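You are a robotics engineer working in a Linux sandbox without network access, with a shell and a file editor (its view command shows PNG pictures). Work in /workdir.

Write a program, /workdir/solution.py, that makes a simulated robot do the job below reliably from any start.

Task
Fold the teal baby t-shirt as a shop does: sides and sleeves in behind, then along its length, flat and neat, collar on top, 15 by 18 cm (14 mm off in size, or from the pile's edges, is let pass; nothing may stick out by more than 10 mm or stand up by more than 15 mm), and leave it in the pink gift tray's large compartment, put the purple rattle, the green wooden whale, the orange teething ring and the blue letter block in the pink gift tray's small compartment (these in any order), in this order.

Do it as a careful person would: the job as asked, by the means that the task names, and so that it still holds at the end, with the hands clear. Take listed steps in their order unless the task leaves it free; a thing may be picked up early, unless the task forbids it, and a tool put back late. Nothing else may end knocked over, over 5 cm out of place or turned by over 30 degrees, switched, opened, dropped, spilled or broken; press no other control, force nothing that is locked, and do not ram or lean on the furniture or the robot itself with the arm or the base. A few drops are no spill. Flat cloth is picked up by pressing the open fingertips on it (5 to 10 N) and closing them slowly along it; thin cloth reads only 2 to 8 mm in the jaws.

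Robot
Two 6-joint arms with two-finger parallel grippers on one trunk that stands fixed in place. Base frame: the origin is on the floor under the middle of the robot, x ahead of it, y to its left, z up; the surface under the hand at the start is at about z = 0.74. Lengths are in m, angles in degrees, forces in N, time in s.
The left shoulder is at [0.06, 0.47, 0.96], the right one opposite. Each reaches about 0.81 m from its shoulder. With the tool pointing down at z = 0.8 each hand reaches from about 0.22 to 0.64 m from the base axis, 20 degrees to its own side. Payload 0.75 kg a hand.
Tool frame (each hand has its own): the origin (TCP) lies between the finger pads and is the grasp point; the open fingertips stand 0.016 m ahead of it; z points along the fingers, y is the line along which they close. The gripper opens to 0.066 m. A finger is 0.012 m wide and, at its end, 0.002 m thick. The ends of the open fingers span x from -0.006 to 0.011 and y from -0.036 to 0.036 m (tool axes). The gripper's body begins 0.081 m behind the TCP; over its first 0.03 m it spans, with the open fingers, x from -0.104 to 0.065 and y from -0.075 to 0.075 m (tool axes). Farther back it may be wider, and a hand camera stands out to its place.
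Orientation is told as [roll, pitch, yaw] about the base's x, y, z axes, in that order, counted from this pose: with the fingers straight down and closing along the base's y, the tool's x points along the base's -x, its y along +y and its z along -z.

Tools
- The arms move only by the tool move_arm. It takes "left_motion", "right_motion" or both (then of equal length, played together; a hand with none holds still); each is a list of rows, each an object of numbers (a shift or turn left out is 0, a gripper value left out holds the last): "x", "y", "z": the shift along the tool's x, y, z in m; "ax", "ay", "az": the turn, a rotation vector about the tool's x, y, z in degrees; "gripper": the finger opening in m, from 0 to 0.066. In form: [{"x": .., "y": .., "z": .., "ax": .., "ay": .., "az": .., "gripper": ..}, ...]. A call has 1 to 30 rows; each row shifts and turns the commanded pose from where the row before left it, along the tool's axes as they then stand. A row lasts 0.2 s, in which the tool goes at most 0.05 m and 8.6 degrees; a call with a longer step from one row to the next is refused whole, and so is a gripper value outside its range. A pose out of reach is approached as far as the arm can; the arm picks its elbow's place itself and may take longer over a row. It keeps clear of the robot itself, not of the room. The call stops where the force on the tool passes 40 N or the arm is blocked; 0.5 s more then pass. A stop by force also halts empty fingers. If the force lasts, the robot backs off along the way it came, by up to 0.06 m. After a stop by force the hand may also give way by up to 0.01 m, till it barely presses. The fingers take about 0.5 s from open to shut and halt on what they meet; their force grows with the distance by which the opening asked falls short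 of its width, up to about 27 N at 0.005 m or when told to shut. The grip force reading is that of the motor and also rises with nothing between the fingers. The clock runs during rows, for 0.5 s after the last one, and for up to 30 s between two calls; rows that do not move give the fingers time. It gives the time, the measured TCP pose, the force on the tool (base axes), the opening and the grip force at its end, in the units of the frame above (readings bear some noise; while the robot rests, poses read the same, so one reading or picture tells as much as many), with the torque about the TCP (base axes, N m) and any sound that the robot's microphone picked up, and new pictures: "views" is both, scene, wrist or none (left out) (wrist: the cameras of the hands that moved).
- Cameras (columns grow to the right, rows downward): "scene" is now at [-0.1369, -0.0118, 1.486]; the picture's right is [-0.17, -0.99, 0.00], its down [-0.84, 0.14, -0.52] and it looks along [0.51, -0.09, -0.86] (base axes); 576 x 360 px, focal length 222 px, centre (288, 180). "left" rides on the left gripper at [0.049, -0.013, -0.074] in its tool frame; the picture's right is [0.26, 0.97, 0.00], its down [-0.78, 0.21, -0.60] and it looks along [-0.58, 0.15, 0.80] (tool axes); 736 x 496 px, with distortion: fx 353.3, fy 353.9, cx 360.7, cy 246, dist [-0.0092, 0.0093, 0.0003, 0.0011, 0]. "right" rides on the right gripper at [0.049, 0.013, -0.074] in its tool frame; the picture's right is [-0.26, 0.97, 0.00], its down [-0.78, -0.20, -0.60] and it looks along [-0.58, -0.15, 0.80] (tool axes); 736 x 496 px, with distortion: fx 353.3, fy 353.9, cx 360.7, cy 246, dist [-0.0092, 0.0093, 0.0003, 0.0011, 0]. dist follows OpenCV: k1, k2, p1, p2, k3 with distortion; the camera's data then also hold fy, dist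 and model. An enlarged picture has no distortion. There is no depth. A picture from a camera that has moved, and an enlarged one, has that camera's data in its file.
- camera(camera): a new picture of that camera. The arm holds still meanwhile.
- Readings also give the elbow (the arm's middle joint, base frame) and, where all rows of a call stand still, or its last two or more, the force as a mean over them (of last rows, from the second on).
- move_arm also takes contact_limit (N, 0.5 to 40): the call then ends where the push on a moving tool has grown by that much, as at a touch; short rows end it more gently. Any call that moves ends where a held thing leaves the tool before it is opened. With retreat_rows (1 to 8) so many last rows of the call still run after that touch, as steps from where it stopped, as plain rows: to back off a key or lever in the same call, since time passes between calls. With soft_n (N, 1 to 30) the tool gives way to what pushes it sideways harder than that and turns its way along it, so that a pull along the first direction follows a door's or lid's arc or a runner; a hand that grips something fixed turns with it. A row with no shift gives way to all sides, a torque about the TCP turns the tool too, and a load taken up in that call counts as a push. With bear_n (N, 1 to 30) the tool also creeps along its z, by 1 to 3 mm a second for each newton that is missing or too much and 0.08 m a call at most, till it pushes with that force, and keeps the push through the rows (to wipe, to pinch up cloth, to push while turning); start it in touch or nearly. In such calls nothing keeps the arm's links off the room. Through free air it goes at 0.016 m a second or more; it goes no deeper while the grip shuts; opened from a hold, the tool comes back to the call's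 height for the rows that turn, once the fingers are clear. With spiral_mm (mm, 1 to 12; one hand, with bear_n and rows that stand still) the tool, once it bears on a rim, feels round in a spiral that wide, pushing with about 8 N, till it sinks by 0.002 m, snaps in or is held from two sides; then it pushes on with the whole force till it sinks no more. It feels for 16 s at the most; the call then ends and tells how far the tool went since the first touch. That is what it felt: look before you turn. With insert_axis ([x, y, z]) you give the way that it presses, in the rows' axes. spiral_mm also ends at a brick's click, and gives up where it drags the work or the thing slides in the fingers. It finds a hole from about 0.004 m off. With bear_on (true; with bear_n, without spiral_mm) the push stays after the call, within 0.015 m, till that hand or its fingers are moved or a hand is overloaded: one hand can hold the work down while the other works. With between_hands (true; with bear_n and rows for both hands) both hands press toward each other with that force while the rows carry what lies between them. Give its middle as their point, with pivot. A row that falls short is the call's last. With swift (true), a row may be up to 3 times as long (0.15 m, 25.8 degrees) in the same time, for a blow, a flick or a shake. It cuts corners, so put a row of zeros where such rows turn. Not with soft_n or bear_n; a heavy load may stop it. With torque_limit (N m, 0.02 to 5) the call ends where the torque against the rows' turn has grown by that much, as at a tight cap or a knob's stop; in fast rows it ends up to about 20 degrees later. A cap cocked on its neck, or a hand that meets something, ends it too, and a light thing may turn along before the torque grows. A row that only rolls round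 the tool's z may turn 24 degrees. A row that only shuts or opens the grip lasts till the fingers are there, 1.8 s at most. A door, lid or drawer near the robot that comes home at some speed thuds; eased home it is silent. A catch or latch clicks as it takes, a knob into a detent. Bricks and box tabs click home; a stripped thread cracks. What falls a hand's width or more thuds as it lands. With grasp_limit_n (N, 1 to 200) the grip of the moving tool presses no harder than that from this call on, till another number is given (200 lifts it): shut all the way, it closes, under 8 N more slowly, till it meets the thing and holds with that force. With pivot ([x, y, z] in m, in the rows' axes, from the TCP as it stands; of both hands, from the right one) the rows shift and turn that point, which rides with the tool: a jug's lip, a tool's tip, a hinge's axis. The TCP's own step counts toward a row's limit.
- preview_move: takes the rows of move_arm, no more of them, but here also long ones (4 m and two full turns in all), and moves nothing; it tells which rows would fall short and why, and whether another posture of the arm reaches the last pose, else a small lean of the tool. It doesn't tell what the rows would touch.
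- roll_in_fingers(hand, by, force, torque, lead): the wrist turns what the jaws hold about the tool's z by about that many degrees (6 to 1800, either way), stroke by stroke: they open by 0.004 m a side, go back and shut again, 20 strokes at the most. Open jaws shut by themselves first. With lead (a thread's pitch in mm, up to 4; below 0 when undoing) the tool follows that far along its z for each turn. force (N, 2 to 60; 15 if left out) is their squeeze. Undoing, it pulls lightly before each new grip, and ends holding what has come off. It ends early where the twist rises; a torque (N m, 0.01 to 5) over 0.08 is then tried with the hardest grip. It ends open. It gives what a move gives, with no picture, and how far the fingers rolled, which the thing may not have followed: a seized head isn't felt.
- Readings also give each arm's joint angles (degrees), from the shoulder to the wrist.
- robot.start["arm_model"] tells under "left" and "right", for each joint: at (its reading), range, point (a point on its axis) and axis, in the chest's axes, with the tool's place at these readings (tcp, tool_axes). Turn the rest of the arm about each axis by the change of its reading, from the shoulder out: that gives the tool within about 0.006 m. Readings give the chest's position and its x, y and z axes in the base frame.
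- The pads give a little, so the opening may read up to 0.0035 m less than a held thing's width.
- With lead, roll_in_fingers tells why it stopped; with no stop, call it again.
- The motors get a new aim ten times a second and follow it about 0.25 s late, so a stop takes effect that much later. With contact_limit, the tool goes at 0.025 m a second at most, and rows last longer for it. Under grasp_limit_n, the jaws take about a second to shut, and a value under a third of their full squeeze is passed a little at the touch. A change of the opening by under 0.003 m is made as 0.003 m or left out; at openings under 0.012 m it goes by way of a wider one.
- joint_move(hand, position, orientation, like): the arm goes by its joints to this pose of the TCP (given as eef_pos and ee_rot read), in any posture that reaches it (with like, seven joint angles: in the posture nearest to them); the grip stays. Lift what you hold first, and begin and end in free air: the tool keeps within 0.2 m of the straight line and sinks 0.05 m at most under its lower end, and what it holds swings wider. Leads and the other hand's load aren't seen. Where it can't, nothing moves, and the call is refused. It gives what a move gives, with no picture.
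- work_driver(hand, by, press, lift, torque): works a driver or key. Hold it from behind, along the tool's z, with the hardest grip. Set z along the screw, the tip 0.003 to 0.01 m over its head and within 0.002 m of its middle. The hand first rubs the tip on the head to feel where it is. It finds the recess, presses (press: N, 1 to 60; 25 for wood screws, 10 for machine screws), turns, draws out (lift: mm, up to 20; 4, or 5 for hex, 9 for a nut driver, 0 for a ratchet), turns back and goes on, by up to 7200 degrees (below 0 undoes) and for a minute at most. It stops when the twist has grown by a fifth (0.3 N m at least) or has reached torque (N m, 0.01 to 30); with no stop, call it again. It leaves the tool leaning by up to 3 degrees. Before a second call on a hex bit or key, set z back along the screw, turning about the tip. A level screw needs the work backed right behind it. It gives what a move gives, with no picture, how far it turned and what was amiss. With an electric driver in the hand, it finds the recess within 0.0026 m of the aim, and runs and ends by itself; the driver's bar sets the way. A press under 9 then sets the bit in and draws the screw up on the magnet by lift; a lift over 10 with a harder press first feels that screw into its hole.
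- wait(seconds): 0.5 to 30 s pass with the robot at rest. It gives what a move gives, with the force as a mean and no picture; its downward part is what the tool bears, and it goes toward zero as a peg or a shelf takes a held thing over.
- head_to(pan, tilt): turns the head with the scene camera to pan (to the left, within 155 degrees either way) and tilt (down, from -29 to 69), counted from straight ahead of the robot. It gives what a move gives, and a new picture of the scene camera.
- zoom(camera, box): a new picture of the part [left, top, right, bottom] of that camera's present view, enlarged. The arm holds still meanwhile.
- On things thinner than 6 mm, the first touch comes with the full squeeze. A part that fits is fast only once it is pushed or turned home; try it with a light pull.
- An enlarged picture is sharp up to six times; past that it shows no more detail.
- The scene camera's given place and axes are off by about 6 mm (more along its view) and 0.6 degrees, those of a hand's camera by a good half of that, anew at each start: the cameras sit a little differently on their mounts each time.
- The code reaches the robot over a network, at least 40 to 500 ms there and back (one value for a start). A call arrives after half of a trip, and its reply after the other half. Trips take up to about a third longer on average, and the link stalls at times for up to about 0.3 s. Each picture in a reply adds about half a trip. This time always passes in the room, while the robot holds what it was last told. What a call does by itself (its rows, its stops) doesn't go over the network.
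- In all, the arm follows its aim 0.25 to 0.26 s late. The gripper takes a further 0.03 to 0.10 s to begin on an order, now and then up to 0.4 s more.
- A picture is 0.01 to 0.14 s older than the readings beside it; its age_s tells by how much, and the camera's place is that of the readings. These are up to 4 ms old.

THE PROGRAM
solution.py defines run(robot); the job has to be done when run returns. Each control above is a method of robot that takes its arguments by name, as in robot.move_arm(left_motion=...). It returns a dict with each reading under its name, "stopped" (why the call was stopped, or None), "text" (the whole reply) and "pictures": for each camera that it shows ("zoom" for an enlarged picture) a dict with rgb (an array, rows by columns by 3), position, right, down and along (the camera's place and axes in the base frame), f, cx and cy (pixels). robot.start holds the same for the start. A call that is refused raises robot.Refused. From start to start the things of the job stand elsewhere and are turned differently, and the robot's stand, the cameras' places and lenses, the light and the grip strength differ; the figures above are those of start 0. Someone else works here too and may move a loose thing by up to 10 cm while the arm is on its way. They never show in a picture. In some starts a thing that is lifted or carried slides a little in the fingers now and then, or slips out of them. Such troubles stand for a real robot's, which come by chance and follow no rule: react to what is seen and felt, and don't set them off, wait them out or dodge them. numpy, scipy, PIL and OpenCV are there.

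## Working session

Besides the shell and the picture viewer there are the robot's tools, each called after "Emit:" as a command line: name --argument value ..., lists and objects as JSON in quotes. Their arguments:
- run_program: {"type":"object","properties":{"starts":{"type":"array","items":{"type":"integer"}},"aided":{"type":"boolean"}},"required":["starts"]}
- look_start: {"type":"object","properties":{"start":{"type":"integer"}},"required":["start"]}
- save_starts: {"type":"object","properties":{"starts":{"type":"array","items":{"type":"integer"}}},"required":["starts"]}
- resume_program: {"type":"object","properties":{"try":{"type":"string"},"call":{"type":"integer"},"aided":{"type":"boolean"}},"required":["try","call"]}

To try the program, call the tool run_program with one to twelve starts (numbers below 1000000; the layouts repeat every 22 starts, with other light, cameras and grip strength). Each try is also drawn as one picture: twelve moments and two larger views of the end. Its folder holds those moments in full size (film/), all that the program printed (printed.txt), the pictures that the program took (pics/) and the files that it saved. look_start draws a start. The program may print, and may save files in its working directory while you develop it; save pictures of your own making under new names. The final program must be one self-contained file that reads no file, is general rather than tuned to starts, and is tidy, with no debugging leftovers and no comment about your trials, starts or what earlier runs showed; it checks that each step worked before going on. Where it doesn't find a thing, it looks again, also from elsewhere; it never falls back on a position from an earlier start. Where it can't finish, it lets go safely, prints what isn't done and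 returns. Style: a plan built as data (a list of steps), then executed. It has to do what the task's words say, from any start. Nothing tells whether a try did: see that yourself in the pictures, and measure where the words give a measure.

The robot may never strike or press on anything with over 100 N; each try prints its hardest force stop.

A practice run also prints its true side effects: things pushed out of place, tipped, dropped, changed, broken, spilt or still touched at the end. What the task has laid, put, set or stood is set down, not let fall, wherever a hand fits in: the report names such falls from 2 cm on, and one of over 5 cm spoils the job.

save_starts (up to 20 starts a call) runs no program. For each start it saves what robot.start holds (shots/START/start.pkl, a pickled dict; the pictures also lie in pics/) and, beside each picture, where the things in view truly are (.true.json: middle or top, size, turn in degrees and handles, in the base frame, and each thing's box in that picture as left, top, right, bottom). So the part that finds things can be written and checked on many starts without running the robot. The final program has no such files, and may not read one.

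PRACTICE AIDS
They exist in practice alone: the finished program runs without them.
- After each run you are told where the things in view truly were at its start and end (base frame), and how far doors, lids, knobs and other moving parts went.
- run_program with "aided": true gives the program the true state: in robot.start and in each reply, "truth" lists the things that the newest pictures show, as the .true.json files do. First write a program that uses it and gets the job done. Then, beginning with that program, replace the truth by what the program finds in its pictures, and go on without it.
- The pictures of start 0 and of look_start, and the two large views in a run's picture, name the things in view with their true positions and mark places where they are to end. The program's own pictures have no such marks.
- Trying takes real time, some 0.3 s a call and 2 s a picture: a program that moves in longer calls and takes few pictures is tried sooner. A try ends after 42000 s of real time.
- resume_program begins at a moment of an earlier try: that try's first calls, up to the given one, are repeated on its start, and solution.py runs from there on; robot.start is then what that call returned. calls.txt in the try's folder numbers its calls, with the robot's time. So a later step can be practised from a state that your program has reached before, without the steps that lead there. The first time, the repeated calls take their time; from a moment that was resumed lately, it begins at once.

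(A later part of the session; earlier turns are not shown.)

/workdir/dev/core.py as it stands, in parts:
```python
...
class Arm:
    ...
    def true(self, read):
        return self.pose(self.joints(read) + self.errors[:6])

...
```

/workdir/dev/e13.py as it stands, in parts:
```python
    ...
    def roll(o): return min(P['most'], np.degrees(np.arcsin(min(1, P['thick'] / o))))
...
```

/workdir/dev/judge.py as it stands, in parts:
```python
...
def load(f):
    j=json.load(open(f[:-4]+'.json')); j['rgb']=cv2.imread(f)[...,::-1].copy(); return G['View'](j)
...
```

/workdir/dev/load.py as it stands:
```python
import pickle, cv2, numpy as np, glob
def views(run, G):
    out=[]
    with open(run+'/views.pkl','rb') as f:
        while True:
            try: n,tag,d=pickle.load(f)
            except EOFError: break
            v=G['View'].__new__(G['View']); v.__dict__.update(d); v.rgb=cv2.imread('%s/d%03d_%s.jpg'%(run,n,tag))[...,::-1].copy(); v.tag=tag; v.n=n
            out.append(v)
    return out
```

```bash
cd /workdir && ls runs | tail -40; cat dev/judge.py; cat dev/mk.sh; cat dev/final.sh; cat dev/x0.py
```

```text
041_start229
041_start230
041_start232
041_start233
041_start235
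042_start229
043_start222
044_start1100
044_start12227
044_start198042
044_start27166
044_start3015
044_start440021
044_start6418
044_start682003
044_start88019
044_start968011
045_start27166
046_start27166
047_start27166
048_start27166
049_start27166
050_start27166
051_start27166
052_start27166
053_start110074
053_start17099
053_start198031
053_start2224
053_start286164
053_start33028
053_start374254
053_start51597
053_start550299
053_start7330
053_start733296
053_start902389
054_start198031
055_start198031
056_start550299
import sys, glob, json, cv2, numpy as np
G={}; exec(open('/workdir/dev/final_044.py').read(),G)
def load(f):
    j=json.load(open(f[:-4]+'.json')); j['rgb']=cv2.imread(f)[...,::-1].copy(); return G['View'](j)
def pack_view(run):
    for f in sorted(glob.glob(run+'/pics/*_zoom.png'))[::-1]:
        w=load(f); m=G['cloth_mask'](w)
        if m.mean()>0.12 and not m[-3:].any() and not m[:3].any() and G['colour_mask'](w,G['TRAY']).mean()>0.03: return f,w
tiles=[]
for run in [d for a in sys.argv[1:] for d in sorted(glob.glob('/workdir/runs/%s_*'%a if '_' not in a else '/workdir/runs/'+a),key=lambda d:int(d.split('start')[-1]))]:
    f,w=pack_view(run); c=G['cloth_middle'](w); res=0.0006
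    fr=G['Frame'](c[0]-0.015,c[1],0)
    u=np.arange(0.125,-0.125,-res); v=np.arange(0.11,-0.11,-res); U,V=np.meshgrid(u,v,indexing='ij')
    h=np.interp(U,[-0.09,-0.05,0.0,0.1],[0.012,0.018,0.024,0.024])
    px=w.pixels(fr.carry(np.c_[U.ravel(),V.ravel(),h.ravel()])).astype(np.float32).reshape(*U.shape,2)
    im=cv2.remap(w.rgb,px[...,0],px[...,1],cv2.INTER_CUBIC); W=type('V',(),{'rgb':im,'shares':G['View'].shares})()
    m=G['cloth_mask'](W); cs=cv2.findContours(m,cv2.RETR_EXTERNAL,cv2.CHAIN_APPROX_NONE)[0]; c=max(cs,key=cv2.contourArea)
    r=cv2.minAreaRect(c); im=cv2.convertScaleAbs(im[...,::-1],alpha=190/np.percentile(im[...,1][m>0],95)); cv2.polylines(im,[cv2.boxPoints(r).astype(int)],True,(255,255,255),1)
    t='%s %dx%d'%(run.split('start')[-1],*sorted(np.array(r[1])*res*1000)); print(t,f.split('/')[-1],end='; ')
    cv2.putText(im,t,(4,16),0,0.55,(0,0,0),2); cv2.line(im,(330,405),(347,405),(0,0,0),2); tiles.append(im)
n=min(len(tiles),4 if len(tiles)==12 else 5)
while len(tiles)%n: tiles.append(0*tiles[0])
cv2.imwrite('/workdir/tmp/a.png',np.vstack([np.hstack(tiles[i:i+n]) for i in range(0,len(tiles),n)]))
#!/bin/bash
# usage: mk.sh [resume_folder calls] ; extra python for dev_setup in $EXTRA ; extra file in $X ; number of steps in $N
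cd /workdir
cat dev/core.py dev/things.py dev/cloth.py dev/job.py $X | sed 's/^    job, undone = Job(Rig(robot)), \[\]/    undone = []/' > solution.py
if [ -n "$1" ]; then
cat >> solution.py <<G
def dev_setup(robot):
    job, purpose = load_job(robot, '$1_start%d' % start_no(), $2); plan = PLAN[[s.purpose for s in PLAN].index(purpose):]
G
else
cat >> solution.py <<G
def dev_setup(robot):
    job, plan = Job(Rig(robot)), PLAN; job.rig.robot = Counting(robot)
G
fi
cat >> solution.py <<G
    $EXTRA
    return job, plan[:$N]
G
python3 -m pyflakes solution.py 2>/dev/null; python3 -c "import ast;ast.parse(open('solution.py').read())"
#!/bin/bash
cd /workdir
cat dev/core.py dev/things.py dev/cloth.py dev/job.py | sed '/^#dbg{/,/^#dbg}/d' | grep -v '#dbg' | python3 -c "
import sys,re
s=re.sub(r'\n{4,}','\n\n\n',sys.stdin.read()).rstrip()+'\n'
open('${1:-solution.py}','w').write(s)"
python3 -c "exec(open('${1:-solution.py}').read())"
```

```bash
cd /workdir && ls runs/053_start51597 runs/053_start51597/film; ls runs/053_start51597/pics | tail -8; cat runs/053_start51597/printed.txt | tail -20; for d in runs/053_*; do echo $d $(tail -1 $d/calls.txt | cut -c1-160); done; ls runs/056_start550299; cat dev/x1.py | head -60; cat dev/x2.py | head -60
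```

```text
runs/053_start51597:
calls.txt
film
film.png
pics
printed.txt
solution.py

runs/053_start51597/film:
00_0s.png
01_19s.png
02_42s.png
03_68s.png
04_100s.png
05_128s.png
06_173s.png
07_225s.png
08_282s.png
09_352s.png
10_436s.png
11_515s.png
418_zoom.json
418_zoom.png
421_zoom.json
421_zoom.png
430_zoom.json
430_zoom.png
431_zoom.json
431_zoom.png
All steps are done.
runs/053_start110074 383 576.8 s zoom
runs/053_start17099 387 507.3 s zoom
runs/053_start198031 435 576.4 s zoom
runs/053_start2224 404 494.4 s zoom
runs/053_start286164 393 505.1 s zoom
runs/053_start33028 373 472.7 s zoom
runs/053_start374254 464 596.5 s zoom
runs/053_start51597 388 514.8 s zoom
runs/053_start550299 437 536.6 s zoom
runs/053_start7330 406 515.3 s zoom
runs/053_start733296 397 603.1 s zoom
runs/053_start902389 390 539.2 s zoom
calls.txt
film
film.png
pics
printed.txt
q0.jpg
q1.jpg
q2.jpg
q3.jpg
solution.py

def pat2(job, du, dv, h, gap, sides=(1, -1)):
    rig, (u, v) = job.rig, look_into_tray(job)[1]
    rig.note('PAT', du, dv, h, gap)
    for side in sides:
        tip = job.tray.at(min(u + du, 0.09), np.clip(v + dv * side, -0.06, 0.06), h)
        pose = {"left": rig.arms["left"].leaned(tip, orient(job.tray.angle))}
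        lower(rig, pose, [0.05, 0.03], gap)
        rig.go(pose, step=0.006, rest=1)
        rig.go(rig.shifted(["left"], 0.05 * UP + 0.008 * unit(bearing(tip - rig.arms["left"].shoulder))), step=0.01)
    withdraw(rig, ["left"])
def trial(job):
    pat2(job, 0.055, 0.045, 0.011, 0.03)
    pat2(job, 0.025, 0.045, 0.013, 0.03)
    pat2(job, 0.05, 0.0, 0.011, 0.035, (1,))
    pat2(job, 0.055, 0.052, 0.010, 0.02)
k = [s.purpose for s in PLAN].index('pat the pack flat')
PLAN[k] = Step(PLAN[k].purpose, trial, lies_in_tray)

def tr(rig, tag, frame, at=None, width=0.45):
    rig.snap(tag, frame.at(0.09, 0) if at is None else at, width); rig.note(tag); rig.shirt_truth(frame)

def fold_length(job):
    """Take the shoulders and lay them on the hem."""
    rig, shirt = job.rig, find_shirt(job.rig, job.folds)
    rig.shirt_truth(shirt)
    depth = P['depth']

    def pose(hand, u, middle, height, skew, roll=0):
        heading = shirt.angle - (90 - skew) * SIDE[hand]
        axes = rolled(orient(heading, 30), unit(heading + 90 * SIDE[hand]), roll)
        return rig.arms[hand].leaned(shirt.at(u, middle + 0.05 * SIDE[hand], height), axes, heading)

    hem, shoulders = np.polyval(job.folds[1] - job.folds[-1], [0.01, 0.33]) / 2
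    grasps = {hand: pose(hand, 0.345 - depth, shoulders, 0.004, 25, 6) for hand in HANDS}
    rig.note('tilts', [rig.lean(e[1]) for e in grasps.values()], [np.degrees(e[1][2, 1]).round() for e in grasps.values()])
    pinch(rig, {hand: (tip, unit(shirt.angle + 25 * SIDE[hand]), axes) for hand, (tip, axes) in grasps.items()},
          depth + 0.009, 7)
    tr(rig, 'pinched', shirt, shirt.at(0.2, 0), 0.6)
    rig.go(*[{hand: pose(hand, u, shoulders, h, skew) for hand in HANDS} for u, h, skew in
             [(0.305, 0.07, 20), (0.26, 0.12, 10), (0.20, 0.15, 0)]], step=0.012)
    tr(rig, 'apex', shirt, shirt.at(0.17, 0, 0.05), 0.5)
    rig.go(*[{hand: pose(hand, u, hem, h, skew, roll) for hand in HANDS} for u, h, skew, roll in
             [(0.13, 0.14, 0, 0), (0.07, 0.10, -8, -8)]], step=0.012)
    tr(rig, 'past', shirt, shirt.at(0.1, 0, 0.05), 0.5)
    rig.go(*[{hand: pose(hand, u, hem, h, skew, roll) for hand in HANDS} for u, h, skew, roll in
             [(0.035, 0.06, -15, -15), (0.022, 0.026, -15, -15)]], step=0.012)
    rig.settle(HANDS, 0.003, (1, 1, 0), 1)
    tr(rig, 'laid', shirt)
    rig.jaws(HANDS, [0.014, 0.03, 0.04, 0.04])
    rig.go({hand: rig.arms[hand].leaned(tip + vec(0, 0.015 * SIDE[hand], 0.07), axes)
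            for hand in HANDS for tip, axes in [rig.arms[hand].aim]}, step=0.02)
    park(rig, HANDS)
    tr(rig, 'folded', shirt, None, 0.35)
    job.pack = Frame(*shirt.at(0.175, 0)[:2], shirt.angle + 180)
    find_pack(job)

def find_pack(job):
    view = job.rig.look(job.pack.at(0.09, 0), 0.45)
    job.pack, length, width = measure_pack(view, job.pack, TABLE + 0.016)
    job.rig.keep(view, 'pack'); job.rig.note('pack', job.pack, 'len %.3f wid %.3f' % (length, width)); job.rig.shirt_truth(job.pack)  #dbg
    return length, width

PACK_STATION = Frame(0.385, 0.0, 180)

def bring_pack(job):
    for _ in range(3):
        find_pack(job)
        if job.pack.near(PACK_STATION, 0.016, 5):
            return
        back = lambda f: Frame(*f.at(0.18, 0)[:2], f.angle - 180)
        slide(job.rig, back(job.pack), back(PACK_STATION), {"left": (0.085, 0.0, 0.012)}, OPEN)
        job.pack = PACK_STATION
    raise Failure("the folded shirt does not slide to its place")

LAY_IN = [(-0.107, 0.09), (-0.05, 0.08), (0.0, 0.055), (0.04, 0.032), (0.07, 0.017)]

def lay_in(job):
```

```bash
cd /workdir && python3 - <<'E'
import json,glob
f=sorted(glob.glob('shots/0/**/*.true.json',recursive=True))
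print(f)
print(json.dumps(json.load(open(f[0])),indent=0)[:3000] if f else '')
E
grep -l top_z -r dev | head; grep -n top_z -r dev | head -20
```

```text
['shots/0/pics/000_left.true.json', 'shots/0/pics/000_right.true.json', 'shots/0/pics/000_scene.true.json']
{
"time_s": 0.0,
"things": [
{
"name": "pink gift tray's large compartment",
"top": [
0.474,
-0.369,
0.744
],
"size": [
0.184,
0.214
],
"yaw": -80.0
},
{
"name": "teal baby t-shirt",
"centre": [
0.445,
0.018,
0.742
],
"corners": [
[
0.269,
-0.125,
0.742
],
[
0.542,
-0.187,
0.743
],
[
0.522,
0.231,
0.743
],
[
0.256,
0.143,
0.745
]
],
"top_z": 0.749,
"own_corners": [
[
0.269,
-0.125,
0.742
],
[
0.256,
0.143,
0.745
],
[
0.522,
0.231,
0.743
],
[
0.542,
-0.187,
0.743
]
],
"lies_open": 1.0,
"neck": [
0.605,
0.026,
0.742
],
"box": [
-17,
-11,
303,
179
]
},
{
"name": "purple rattle",
"centre": [
0.339,
0.403,
0.756
],
"size": [
0.096,
0.036,
0.031
],
"yaw": 14.0,
"tilt": 0,
"foot_top_z": [
0.74,
0.771
],
"box": [
476,
-9,
539,
105
]
},
{
"name": "pink gift tray's small compartment",
"top": [
0.639,
-0.341,
0.744
],
"size": [
0.184,
0.114
],
"yaw": -80.0
},
{
"name": "green wooden whale",
"centre": [
0.646,
0.297,
0.75
],
"size": [
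0.063,
0.02,
0.032
],
"yaw": -63.0,
"tilt": 90,
"foot_top_z": [
0.74,
0.76
],
"box": [
302,
248,
344,
276
]
},
{
"name": "orange teething ring",
"centre": [
0.414,
0.233,
0.748
],
"size": [
0.052,
0.049,
0.016
],
"yaw": 60.0,
"tilt": 0,
"foot_top_z": [
0.74,
0.756
],
"box": [
291,
43,
341,
100
]
},
{
"name": "blue letter block",
"centre": [
0.432,
0.336,
0.758
],
"size": [
0.036,
0.036,
0.036
],
"yaw": -48.0,
"tilt": 0,
"foot_top_z": [
0.74,
0.776
],
"box": [
383,
96,
428,
150
]
},
{
"name": "pink gift tray",
"centre": [
0.532,
-0.36,
0.765
],
"size": [
0.19,
0.336,
0.05
],
"yaw": -80.0,
"tilt": 0,
"foot_top_z": [
0.74,
0.79
]
}
]
}
dev/core_038.py
dev/core.py
dev/core_036.py
dev/e8.py
dev/core_038.py:523:        if t: self.note('truth top %.3f' % t['top_z'], 'corners', *[np.round(frame.local(p) * 1000).astype(int) for p in t['corners']], 'own', *[np.round([*frame.local(p) * 1000, p[2] * 1000 - 740]).astype(int) for p in t['own_corners']], 'neck', np.round(frame.local(t['neck']) * 1000).astype(int))
dev/core.py:528:        if t: self.note('truth top %.3f' % t['top_z'], 'corners', *[np.round(frame.local(p) * 1000).astype(int) for p in t['corners']], 'own', *[np.round([*frame.local(p) * 1000, p[2] * 1000 - 740]).astype(int) for p in t['own_corners']], 'neck', np.round(frame.local(t['neck']) * 1000).astype(int))
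dev/core_036.py:510:        if t: self.note('truth top %.3f' % t['top_z'], 'corners', *[np.round(frame.local(p) * 1000).astype(int) for p in t['corners']], 'own', *[np.round([*frame.local(p) * 1000, p[2] * 1000 - 740]).astype(int) for p in t['own_corners']], 'neck', np.round(frame.local(t['neck']) * 1000).astype(int))
dev/e8.py:28:    shirt, folds[s] = measure_fold(rig, shirt, folds, s, 'done'); rig.note(rig.thing('shirt')['top_z'])
```

```bash
cd /workdir && cat > dev/probe_end.py <<'E'
import json
import numpy as np
def run(robot):
    reply = robot.camera(camera="scene")
    truth = reply["truth"]
    things = truth["things"] if isinstance(truth, dict) else truth
    for t in things:
        if "shirt" in t["name"]:
            c = np.array(t["corners"])[:, :2]
            print("SHIRT sides mm", np.round(np.linalg.norm(c - np.roll(c, 1, 0), axis=1) * 1000), "centre", t["centre"], "top_z", t["top_z"],
                  "top-centre mm", round((t["top_z"] - t["centre"][2]) * 1000), "neck", t["neck"])
            print(json.dumps(t))
        elif "large" in t["name"]:
            print(json.dumps(t))
E
cp dev/probe_end.py solution.py
```

```text
(no output)
```

Emit:
resume_program --try "053_start51597" --call 388 --aided true

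```text
start 51597: the program ran to its end; ended at 515 s after 1 calls; force stops 0; side effects: none; picture: runs/057_start51597/film.png
truly, at the start (base frame, m): pink gift tray's large compartment top [0.426, -0.319, 0.744], turned -100.0 degrees; teal baby t-shirt middle [0.432, 0.022, 0.742], its own corners (two of the hem, then the upper outer ends) [[0.241, -0.1, 0.742], [0.259, 0.168, 0.745], [0.533, 0.224, 0.743], [0.505, -0.193, 0.743]], the middle of its top edge [0.592, 0.011, 0.742], 100% lying open; purple rattle middle [0.317, 0.301, 0.756], turned -83.0 degrees; pink gift tray's small compartment top [0.59, -0.349, 0.744], turned -100.0 degrees; green wooden whale middle [0.488, 0.393, 0.75], turned 81.0 degrees; orange teething ring middle [0.408, 0.258, 0.748], turned -81.0 degrees; blue letter block middle [0.399, 0.455, 0.758], turned -31.0 degrees; pink gift tray middle [0.483, -0.329, 0.765], turned -100.0 degrees
truly, at the end (base frame, m): pink gift tray's large compartment top [0.424, -0.319, 0.744], turned -98.0 degrees; teal baby t-shirt middle [0.445, -0.324, 0.756], its own corners (two of the hem, then the upper outer ends) [[0.364, -0.314, 0.761], [0.37, -0.281, 0.752], [0.422, -0.372, 0.757], [0.436, -0.275, 0.753]], the middle of its top edge [0.354, -0.311, 0.764], 27% lying open; purple rattle middle [0.58, -0.404, 0.76], turned -9.0 degrees; pink gift tray's small compartment top [0.589, -0.343, 0.744], turned -98.0 degrees; green wooden whale middle [0.575, -0.36, 0.754], turned -6.0 degrees; orange teething ring middle [0.57, -0.296, 0.752], turned -59.0 degrees; blue letter block middle [0.627, -0.301, 0.762], turned -9.0 degrees; pink gift tray middle [0.482, -0.327, 0.765], turned -98.0 degrees; blue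 marble box middle [0.29, -0.755, 0.758], turned -85.0 degrees; green puzzle box middle [0.39, -0.755, 0.758], turned -93.0 degrees; orange jacks box middle [0.49, -0.765, 0.755], turned -83.0 degrees
{"name": "pink gift tray's large compartment", "top": [0.424, -0.319, 0.744], "size": [0.184, 0.214], "yaw": -98.0}
SHIRT sides mm [161. 141. 160. 121.] centre [0.445, -0.324, 0.756] top_z 0.774 top-centre mm 18 neck [0.354, -0.311, 0.764]
{"name": "teal baby t-shirt", "centre": [0.445, -0.324, 0.756], "corners": [[0.503, -0.406, 0.761], [0.526, -0.267, 0.756], [0.367, -0.251, 0.759], [0.346, -0.37, 0.757]], "top_z": 0.774, "own_corners": [[0.364, -0.314, 0.761], [0.37, -0.281, 0.752], [0.422, -0.372, 0.757], [0.436, -0.275, 0.753]], "lies_open": 0.27, "neck": [0.354, -0.311, 0.764]}
```

```bash
cd /workdir && cp dev/final_053.py solution.py && cat dev/hm.py | head -70; ls runs/057_start51597 runs/057_start51597/pics; nproc
```

```text
import sys, pickle, cv2, numpy as np
sys.path.insert(0,'/workdir/dev')
from load import views
G={}; exec(open('/workdir/dev/core.py').read(),G)
def heightmap(vs, fr, ur=(-0.125,0.125), vr=(-0.1,0.1), res=0.0005):
    u=np.arange(*ur,res); v=np.arange(vr[1],vr[0],-res); U,V=np.meshgrid(u[::-1],v,indexing='ij')
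    gs=[]
    for w in vs:
        g=cv2.cvtColor(w.rgb,cv2.COLOR_RGB2GRAY).astype(np.float32); hp=cv2.GaussianBlur(g,(0,0),0.8)-cv2.GaussianBlur(g,(0,0),4)
        ok=cv2.erode((w.rgb.max(-1)>75).astype(np.uint8),np.ones((7,7))).astype(np.float32); gs.append((hp,ok))
    hs=np.arange(-0.002,0.05,0.001); vol=[]; cols=[]
    for h in hs:
        P=fr.carry(np.c_[U.ravel(),V.ravel(),np.full(U.size,h)]); ims=[]
        for w,(hp,ok) in zip(vs,gs):
            px=w.pixels(P).astype(np.float32).reshape(*U.shape,2)
            ims.append((cv2.remap(hp,px[...,0],px[...,1],1),cv2.remap(ok,px[...,0],px[...,1],1)))
            if w is vs[0]: cols.append(cv2.remap(w.rgb,px[...,0],px[...,1],1))
        B=lambda x: cv2.GaussianBlur(x,(0,0),7); s=0; n=1e-3
        for i in range(len(ims)):
            for j in range(i):
                (a,oa),(b,ob)=ims[i],ims[j]; o=oa*ob
                s=s+B(o)*B(a*b*o)/np.sqrt(B(a*a*o)*B(b*b*o)+1e-2); n=n+B(o)
        vol.append(s/(n+1))
    vol=np.array(vol); k=vol.argmax(0)
    col=np.take_along_axis(np.array(cols),cv2.medianBlur(k.astype(np.uint8),9)[None,...,None].astype(int),0)[0]
    return hs[k], vol.max(0), col, U, V
if __name__=='__main__':
    tiles=[]
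    for run in sys.argv[1:]:
        run='/workdir/runs/'+run; vs=views(run,G); frames=[]
        with open(run+'/frames.pkl','rb') as f:
            try:
                while True: frames.append(pickle.load(f))
            except EOFError: pass
        for tag,*fr in frames:
            w=[x for x in vs if x.tag.startswith(tag+'_')][-4:]
            H,S,col,U,V=heightmap(w,G['Frame'](*fr))
            im=cv2.applyColorMap(np.clip(H/0.04*255,0,255).astype(np.uint8),cv2.COLORMAP_JET); im[S<0.15]=0
            c=col.astype(int); cloth=((c[...,1]-c[...,0]>25)&(c[...,2]-c[...,0]>20))&(S>0.15)
            mid=(abs(V)<0.05)&(S>0.15)
            prof=[int(np.median(H[mid&(abs(U-u)<0.003)])*1000) if (mid&(abs(U-u)<0.003)).any() else -1 for u in np.arange(-0.1,0.1,0.01)]
            print(run[-12:],tag,'pct',np.round(np.percentile(H[cloth],[10,50,90,99])*1000),'profile',prof)
            t=np.hstack([col[...,::-1],im]).copy()
            for u in np.arange(-0.1,0.101,0.05): r=int((0.125-u)/0.0005); cv2.line(t,(0,r),(12,r),(255,255,255),1)
            cv2.putText(t,run[-12:]+' '+tag,(4,14),0,0.5,(0,0,0),2); tiles.append(t)
    while len(tiles)%2: tiles.append(0*tiles[0])
    cv2.imwrite('/workdir/tmp/a.png',np.vstack([np.hstack(tiles[i:i+2]) for i in range(0,len(tiles),2)]))
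runs/057_start51597:
calls.txt
film
film.png
pics
printed.txt
solution.py

runs/057_start51597/pics:
432_zoom.json
432_zoom.png
433_scene.json
433_scene.png
2
```

```bash
cd /workdir && python3 dev/judge.py 053; echo; for r in runs/04[0-3]_*; do echo $r $(grep -h "truth top" $r/log.txt 2>/dev/null | tail -1 | cut -c1-200); done | tail -30
```

```text
2224 151x171 316_zoom.png; 7330 149x177 299_zoom.png; 17099 151x169 299_zoom.png; 33028 142x169 284_zoom.png; 51597 146x181 298_zoom.png; 110074 149x184 296_zoom.png; 198031 142x177 349_zoom.png; 286164 154x171 304_zoom.png; 374254 150x184 334_zoom.png; 550299 150x189 331_zoom.png; 733296 155x179 311_zoom.png; 902389 150x172 300_zoom.png; 
runs/040_start200 # truth top 0.776 corners [ 86 -77] [95 54] [-48 78] [-61 -80] own [-62 -20 9] [-59 40 12] [ 12 -53 19] [-2 47 13] neck [-67 -4]
runs/041_start222 # truth top 0.781 corners [ 92 -76] [90 63] [-52 80] [-67 -72] own [-67 -27 12] [-63 34 12] [ 12 -60 18] [11 46 13] neck [-65 -2]
runs/041_start224 # truth top 0.776 corners [ 91 -65] [91 73] [-58 83] [-58 -60] own [-61 -7 14] [-63 36 14] [ 12 -48 18] [18 58 13] neck [-58 20]
runs/041_start227 # truth top 0.774 corners [ 86 -73] [95 64] [-55 73] [-59 -69] own [-59 -8 12] [-64 34 14] [-3 -5 16] [ 9 51 14] neck [-63 7]
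runs/041_start229 # truth top 0.780 corners [ 82 -68] [88 64] [-55 85] [-70 -52] own [-59 -23 10] [-58 29 12] [ 2 -50 20] [12 61 13] neck [-70 18]
runs/041_start230 # truth top 0.771 corners [ 74 -74] [79 64] [-67 76] [-74 -76] own [-77 -18 13] [-82 24 13] [-11 -53 20] [-2 53 13] neck [-79 9]
runs/041_start232 # truth top 0.776 corners [ 88 -81] [106 57] [-48 79] [-71 -62] own [-53 -11 11] [-41 46 16] [ 0 -50 17] [ 9 49 14] neck [-67 15]
runs/041_start233 # truth top 0.772 corners [ 93 -71] [97 68] [-58 72] [-58 -71] own [-58 -15 14] [-63 26 13] [ 15 -49 17] [18 59 13] neck [-62 10]
runs/041_start235 # truth top 0.773 corners [ 88 -67] [93 66] [-62 73] [-60 -62] own [-63 -2 12] [-72 35 12] [ 9 -52 18] [16 62 12] neck [-62 8]
runs/042_start229 # truth top 0.780 corners [ 81 -68] [90 64] [-75 66] [-71 -52] own [-58 -19 9] [-57 29 11] [ 2 -50 19] [14 62 13] neck [-69 18]
runs/043_start222 # truth top 0.770 corners [ 95 -74] [93 66] [-55 80] [-67 -72] own [-68 -27 12] [-65 34 12] [ 12 -59 18] [10 47 13] neck [-66 -2]
```

```bash
cd /workdir && cat > dev/probe_end.py <<'E'
def run(robot):
    truth = robot.camera(camera="scene")["truth"]
    for t in truth["things"] if isinstance(truth, dict) else truth:
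        if "shirt" in t["name"]:
            print("SHIRT mean z", t["centre"][2], "top_z", t["top_z"], "corners", t["corners"])
E
cp dev/probe_end.py solution.py
```

```text
(no output)
```

Emit:
resume_program --try "053_start198031" --call 435 --aided true

```text
start 198031: the program ran to its end; ended at 577 s after 1 calls; force stops 0; side effects: none; picture: runs/058_start198031/film.png
truly, at the start (base frame, m): pink gift tray's large compartment top [0.401, -0.326, 0.744], turned -83.0 degrees; teal baby t-shirt middle [0.44, 0.016, 0.742], its own corners (two of the hem, then the upper outer ends) [[0.269, -0.133, 0.742], [0.247, 0.136, 0.744], [0.51, 0.232, 0.743], [0.544, -0.185, 0.743]], the middle of its top edge [0.6, 0.029, 0.742], 100% lying open; purple rattle middle [0.342, 0.42, 0.756], turned -158.0 degrees; pink gift tray's small compartment top [0.566, -0.307, 0.744], turned -83.0 degrees; green wooden whale middle [0.596, 0.315, 0.75], turned 97.0 degrees; orange teething ring middle [0.29, 0.305, 0.748], turned 179.0 degrees; blue letter block middle [0.442, 0.528, 0.758], turned 35.0 degrees; pink gift tray middle [0.459, -0.319, 0.765], turned -83.0 degrees
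truly, at the end (base frame, m): pink gift tray's large compartment top [0.4, -0.326, 0.744], turned -83.0 degrees; teal baby t-shirt middle [0.419, -0.324, 0.756], its own corners (two of the hem, then the upper outer ends) [[0.336, -0.342, 0.752], [0.334, -0.312, 0.753], [0.407, -0.38, 0.757], [0.395, -0.27, 0.753]], the middle of its top edge [0.329, -0.335, 0.754], 27% lying open; purple rattle middle [0.577, -0.369, 0.76], turned -175.0 degrees; pink gift tray's small compartment top [0.565, -0.305, 0.744], turned -83.0 degrees; green wooden whale middle [0.579, -0.322, 0.754], turned -174.0 degrees; orange teething ring middle [0.535, -0.267, 0.752], turned -141.0 degrees; blue letter block middle [0.589, -0.255, 0.762], turned 7.0 degrees; pink gift tray middle [0.458, -0.319, 0.765], turned -83.0 degrees; blue marble box middle [0.29, -0.755, 0.758], turned -85.0 degrees; green puzzle box middle [0.39, -0.755, 0.758], turned -93.0 degrees; orange jacks box middle [0.49, -0.765, 0.755], turned -83.0 degrees
SHIRT mean z 0.756 top_z 0.77 corners [[0.342, -0.402, 0.764], [0.497, -0.38, 0.755], [0.483, -0.249, 0.761], [0.328, -0.264, 0.756]]
```

Emit:
resume_program --try "053_start550299" --call 437 --aided true

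```text
start 550299: the program ran to its end; ended at 537 s after 1 calls; force stops 0; side effects: none; picture: runs/059_start550299/film.png
truly, at the start (base frame, m): pink gift tray's large compartment top [0.376, -0.304, 0.744], turned -95.0 degrees; teal baby t-shirt middle [0.42, 0.006, 0.742], its own corners (two of the hem, then the upper outer ends) [[0.237, -0.128, 0.742], [0.238, 0.141, 0.745], [0.508, 0.215, 0.743], [0.506, -0.204, 0.743]], the middle of its top edge [0.58, 0.005, 0.742], 100% lying open; purple rattle middle [0.327, 0.382, 0.756], turned -42.0 degrees; pink gift tray's small compartment top [0.542, -0.319, 0.744], turned -95.0 degrees; green wooden whale middle [0.687, 0.221, 0.75], turned 9.0 degrees; orange teething ring middle [0.608, 0.325, 0.748], turned 134.0 degrees; blue letter block middle [0.456, 0.498, 0.758], turned 169.0 degrees; pink gift tray middle [0.434, -0.309, 0.765], turned -95.0 degrees
truly, at the end (base frame, m): pink gift tray's large compartment top [0.373, -0.306, 0.744], turned -93.0 degrees; teal baby t-shirt middle [0.397, -0.306, 0.755], its own corners (two of the hem, then the upper outer ends) [[0.325, -0.329, 0.755], [0.318, -0.281, 0.757], [0.373, -0.355, 0.764], [0.376, -0.25, 0.753]], the middle of its top edge [0.3, -0.296, 0.75], 27% lying open; purple rattle middle [0.536, -0.377, 0.76], turned -4.0 degrees; pink gift tray's small compartment top [0.539, -0.316, 0.744], turned -93.0 degrees; green wooden whale middle [0.523, -0.31, 0.754], turned 6.0 degrees; orange teething ring middle [0.512, -0.248, 0.752], turned 151.0 degrees; blue letter block middle [0.559, -0.25, 0.762], turned -177.0 degrees; pink gift tray middle [0.431, -0.31, 0.765], turned -93.0 degrees; blue marble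 box middle [0.34, -0.755, 0.758], turned -85.0 degrees; green puzzle box middle [0.44, -0.755, 0.758], turned -93.0 degrees
SHIRT mean z 0.755 top_z 0.773 corners [[0.464, -0.379, 0.763], [0.471, -0.238, 0.763], [0.311, -0.23, 0.752], [0.302, -0.364, 0.755]]
```

Emit:
resume_program --try "053_start33028" --call 373 --aided true

```text
start 33028: the program ran to its end; ended at 473 s after 1 calls; force stops 0; side effects: none; picture: runs/060_start33028/film.png
truly, at the start (base frame, m): pink gift tray's large compartment top [0.415, -0.379, 0.744], turned -83.0 degrees; teal baby t-shirt middle [0.445, -0.028, 0.742], its own corners (two of the hem, then the upper outer ends) [[0.277, -0.18, 0.742], [0.25, 0.087, 0.745], [0.51, 0.189, 0.743], [0.553, -0.227, 0.743]], the middle of its top edge [0.605, -0.011, 0.742], 100% lying open; purple rattle middle [0.358, 0.302, 0.756], turned -117.0 degrees; pink gift tray's small compartment top [0.58, -0.359, 0.744], turned -83.0 degrees; green wooden whale middle [0.712, 0.23, 0.75], turned -164.0 degrees; orange teething ring middle [0.632, 0.303, 0.748], turned -101.0 degrees; blue letter block middle [0.49, 0.283, 0.758], turned -87.0 degrees; pink gift tray middle [0.473, -0.372, 0.765], turned -83.0 degrees
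truly, at the end (base frame, m): pink gift tray's large compartment top [0.415, -0.38, 0.744], turned -82.0 degrees; teal baby t-shirt middle [0.433, -0.385, 0.756], its own corners (two of the hem, then the upper outer ends) [[0.351, -0.403, 0.757], [0.337, -0.378, 0.757], [0.43, -0.437, 0.763], [0.414, -0.335, 0.753]], the middle of its top edge [0.349, -0.39, 0.762], 25% lying open; purple rattle middle [0.591, -0.409, 0.76], turned 11.0 degrees; pink gift tray's small compartment top [0.58, -0.358, 0.744], turned -82.0 degrees; green wooden whale middle [0.581, -0.352, 0.754], turned -155.0 degrees; orange teething ring middle [0.54, -0.298, 0.752], turned -80.0 degrees; blue letter block middle [0.593, -0.292, 0.762], turned -79.0 degrees; pink gift tray middle [0.473, -0.372, 0.765], turned -82.0 degrees; blue marble box middle [0.34, -0.805, 0.758], turned -85.0 degrees; green puzzle box middle [0.44, -0.805, 0.758], turned -93.0 degrees
SHIRT mean z 0.756 top_z 0.774 corners [[0.358, -0.463, 0.751], [0.51, -0.447, 0.757], [0.491, -0.308, 0.762], [0.342, -0.329, 0.754]]
```

```bash
cd /workdir && cp dev/final_053.py solution.py
```

```text
(no output)
```

```bash
cd /workdir && cp dev/probe_end.py solution.py
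```

```text
(no output)
```

Emit:
resume_program --try "053_start902389" --call 390 --aided true

```text
start 902389: the program ran to its end; ended at 540 s after 1 calls; force stops 0; side effects: none; picture: runs/061_start902389/film.png
truly, at the start (base frame, m): pink gift tray's large compartment top [0.515, -0.332, 0.744], turned -115.0 degrees; teal baby t-shirt middle [0.497, 0.04, 0.742], its own corners (two of the hem, then the upper outer ends) [[0.314, -0.095, 0.742], [0.315, 0.175, 0.745], [0.585, 0.249, 0.743], [0.584, -0.169, 0.743]], the middle of its top edge [0.657, 0.039, 0.742], 100% lying open; purple rattle middle [0.37, 0.278, 0.756], turned 169.0 degrees; pink gift tray's small compartment top [0.666, -0.402, 0.744], turned -115.0 degrees; green wooden whale middle [0.689, 0.283, 0.75], turned -66.0 degrees; orange teething ring middle [0.544, 0.324, 0.748], turned -156.0 degrees; blue letter block middle [0.391, 0.45, 0.758], turned 59.0 degrees; pink gift tray middle [0.568, -0.356, 0.765], turned -115.0 degrees
truly, at the end (base frame, m): pink gift tray's large compartment top [0.518, -0.333, 0.744], turned -114.0 degrees; teal baby t-shirt middle [0.535, -0.341, 0.755], its own corners (two of the hem, then the upper outer ends) [[0.45, -0.325, 0.754], [0.458, -0.281, 0.752], [0.51, -0.383, 0.759], [0.539, -0.286, 0.754]], the middle of its top edge [0.454, -0.319, 0.756], 27% lying open; purple rattle middle [0.644, -0.463, 0.76], turned 154.0 degrees; pink gift tray's small compartment top [0.67, -0.402, 0.744], turned -114.0 degrees; green wooden whale middle [0.647, -0.412, 0.754], turned -24.0 degrees; orange teething ring middle [0.662, -0.353, 0.752], turned -169.0 degrees; blue letter block middle [0.716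, -0.369, 0.762], turned 65.0 degrees; pink gift tray middle [0.571, -0.357, 0.765], turned -114.0 degrees; blue marble box middle [0.34, -0.755, 0.758], turned -85.0 degrees; green puzzle box middle [0.44, -0.755, 0.758], turned -93.0 degrees; orange jacks box middle [0.54, -0.765, 0.755], turned -83.0 degrees
SHIRT mean z 0.755 top_z 0.772 corners [[0.578, -0.432, 0.761], [0.626, -0.301, 0.754], [0.478, -0.241, 0.746], [0.432, -0.382, 0.746]]
```

Emit:
resume_program --try "053_start733296" --call 397 --aided true

```text
start 733296: the program ran to its end; ended at 604 s after 1 calls; force stops 0; side effects: none; picture: runs/062_start733296/film.png
truly, at the start (base frame, m): pink gift tray's large compartment top [0.419, -0.371, 0.744], turned -74.0 degrees; teal baby t-shirt middle [0.45, 0.055, 0.742], its own corners (two of the hem, then the upper outer ends) [[0.26, -0.069, 0.742], [0.276, 0.2, 0.745], [0.55, 0.258, 0.743], [0.524, -0.159, 0.743]], the middle of its top edge [0.61, 0.045, 0.742], 100% lying open; purple rattle middle [0.33, 0.288, 0.756], turned -163.0 degrees; pink gift tray's small compartment top [0.578, -0.324, 0.744], turned -74.0 degrees; green wooden whale middle [0.689, 0.402, 0.75], turned -18.0 degrees; orange teething ring middle [0.454, 0.348, 0.748], turned 46.0 degrees; blue letter block middle [0.42, 0.47, 0.758], turned 46.0 degrees
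truly, at the end (base frame, m): pink gift tray's large compartment top [0.42, -0.374, 0.744], turned -72.0 degrees; teal baby t-shirt middle [0.448, -0.373, 0.755], its own corners (two of the hem, then the upper outer ends) [[0.373, -0.404, 0.754], [0.356, -0.364, 0.755], [0.452, -0.426, 0.76], [0.417, -0.33, 0.753]], the middle of its top edge [0.362, -0.404, 0.755], 27% lying open; purple rattle middle [0.597, -0.382, 0.76], turned -163.0 degrees; pink gift tray's small compartment top [0.579, -0.324, 0.744], turned -72.0 degrees; green wooden whale middle [0.57, -0.344, 0.754], turned 20.0 degrees; orange teething ring middle [0.541, -0.289, 0.752], turned 88.0 degrees; blue letter block middle [0.596, -0.269, 0.762], turned 107.0 degrees; pink gift tray middle [0.475, -0.356, 0.765], turned -72.0 degrees; blue marble box middle [0.34, -0.755, 0.758], turned -85.0 degrees; green puzzle box middle [0.44, -0.755, 0.758], turned -93.0 degrees
SHIRT mean z 0.755 top_z 0.773 corners [[0.365, -0.452, 0.759], [0.538, -0.419, 0.761], [0.494, -0.287, 0.758], [0.345, -0.339, 0.76]]
```

Emit:
resume_program --try "053_start374254" --call 464 --aided true

```text
start 374254: the program ran to its end; ended at 597 s after 1 calls; force stops 0; side effects: none; picture: runs/063_start374254/film.png
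truly, at the start (base frame, m): pink gift tray's large compartment top [0.311, -0.317, 0.744], turned -88.0 degrees; teal baby t-shirt middle [0.383, 0.025, 0.742], its own corners (two of the hem, then the upper outer ends) [[0.19, -0.095, 0.742], [0.212, 0.173, 0.744], [0.487, 0.226, 0.743], [0.453, -0.191, 0.743]], the middle of its top edge [0.543, 0.012, 0.742], 100% lying open; purple rattle middle [0.208, 0.323, 0.756], turned 126.0 degrees; pink gift tray's small compartment top [0.477, -0.312, 0.744], turned -88.0 degrees; green wooden whale middle [0.553, 0.354, 0.75], turned 71.0 degrees; orange teething ring middle [0.371, 0.267, 0.748], turned 24.0 degrees; blue letter block middle [0.387, 0.432, 0.758], turned -52.0 degrees; pink gift tray middle [0.369, -0.315, 0.765], turned -88.0 degrees; green puzzle box middle [0.34, -0.755, 0.758], turned -93.0 degrees; orange jacks box middle [0.44, -0.765, 0.755], turned -83.0 degrees; blue marble box middle [0.24, -0.755, 0.758], turned -85.0 degrees
truly, at the end (base frame, m): pink gift tray's large compartment top [0.302, -0.316, 0.744], turned -88.0 degrees; teal baby t-shirt middle [0.324, -0.328, 0.755], its own corners (two of the hem, then the upper outer ends) [[0.257, -0.352, 0.753], [0.245, -0.302, 0.749], [0.321, -0.37, 0.758], [0.289, -0.294, 0.753]], the middle of its top edge [0.235, -0.35, 0.746], 28% lying open; purple rattle middle [0.473, -0.376, 0.76], turned -180.0 degrees; pink gift tray's small compartment top [0.468, -0.31, 0.744], turned -88.0 degrees; green wooden whale middle [0.458, -0.327, 0.754], turned 4.0 degrees; orange teething ring middle [0.442, -0.265, 0.752], turned 55.0 degrees; blue letter block middle [0.492, -0.264, 0.762], turned 1.0 degrees; pink gift tray middle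 [0.36, -0.314, 0.765], turned -88.0 degrees; green puzzle box middle [0.34, -0.755, 0.758], turned -93.0 degrees; blue marble box middle [0.24, -0.755, 0.758], turned -85.0 degrees; orange jacks box middle [0.44, -0.765, 0.755], turned -83.0 degrees
SHIRT mean z 0.755 top_z 0.775 corners [[0.245, -0.408, 0.759], [0.406, -0.383, 0.766], [0.386, -0.246, 0.749], [0.219, -0.282, 0.751]]
```

Emit:
resume_program --try "053_start286164" --call 393 --aided true

```text
start 286164: the program ran to its end; ended at 505 s after 1 calls; force stops 0; side effects: none; picture: runs/064_start286164/film.png
truly, at the start (base frame, m): pink gift tray's large compartment top [0.452, -0.333, 0.744], turned -103.0 degrees; teal baby t-shirt middle [0.466, 0.044, 0.742], its own corners (two of the hem, then the upper outer ends) [[0.283, -0.091, 0.742], [0.284, 0.179, 0.745], [0.554, 0.253, 0.743], [0.553, -0.165, 0.743]], the middle of its top edge [0.626, 0.043, 0.742], 100% lying open; purple rattle middle [0.29, 0.339, 0.756], turned 100.0 degrees; pink gift tray's small compartment top [0.614, -0.369, 0.744], turned -103.0 degrees; green wooden whale middle [0.463, 0.324, 0.75], turned -51.0 degrees; orange teething ring middle [0.364, 0.303, 0.748], turned 73.0 degrees; blue letter block middle [0.368, 0.461, 0.758], turned 127.0 degrees
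truly, at the end (base frame, m): pink gift tray's large compartment top [0.451, -0.336, 0.744], turned -100.0 degrees; teal baby t-shirt middle [0.475, -0.343, 0.756], its own corners (two of the hem, then the upper outer ends) [[0.388, -0.336, 0.754], [0.387, -0.299, 0.751], [0.467, -0.332, 0.76], [0.464, -0.294, 0.753]], the middle of its top edge [0.393, -0.331, 0.755], 26% lying open; purple rattle middle [0.604, -0.424, 0.76], turned 169.0 degrees; pink gift tray's small compartment top [0.615, -0.364, 0.744], turned -100.0 degrees; green wooden whale middle [0.597, -0.38, 0.754], turned -5.0 degrees; orange teething ring middle [0.6, -0.316, 0.752], turned 90.0 degrees; blue letter block middle [0.647, -0.323, 0.762], turned 80.0 degrees; pink gift tray middle [0.508, -0.346, 0.765], turned -100.0 degrees; blue marble box middle [0.34, -0.755, 0.758], turned -85.0 degrees; green puzzle box middle [0.44, -0.755, 0.758], turned -93.0 degrees; orange jacks box middle [0.54, -0.765, 0.755], turned -83.0 degrees
SHIRT mean z 0.756 top_z 0.775 corners [[0.541, -0.416, 0.759], [0.55, -0.287, 0.764], [0.408, -0.253, 0.753], [0.379, -0.391, 0.746]]
```

```bash
cd /workdir && cp dev/final_053.py solution.py
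```

```text
(no output)
```

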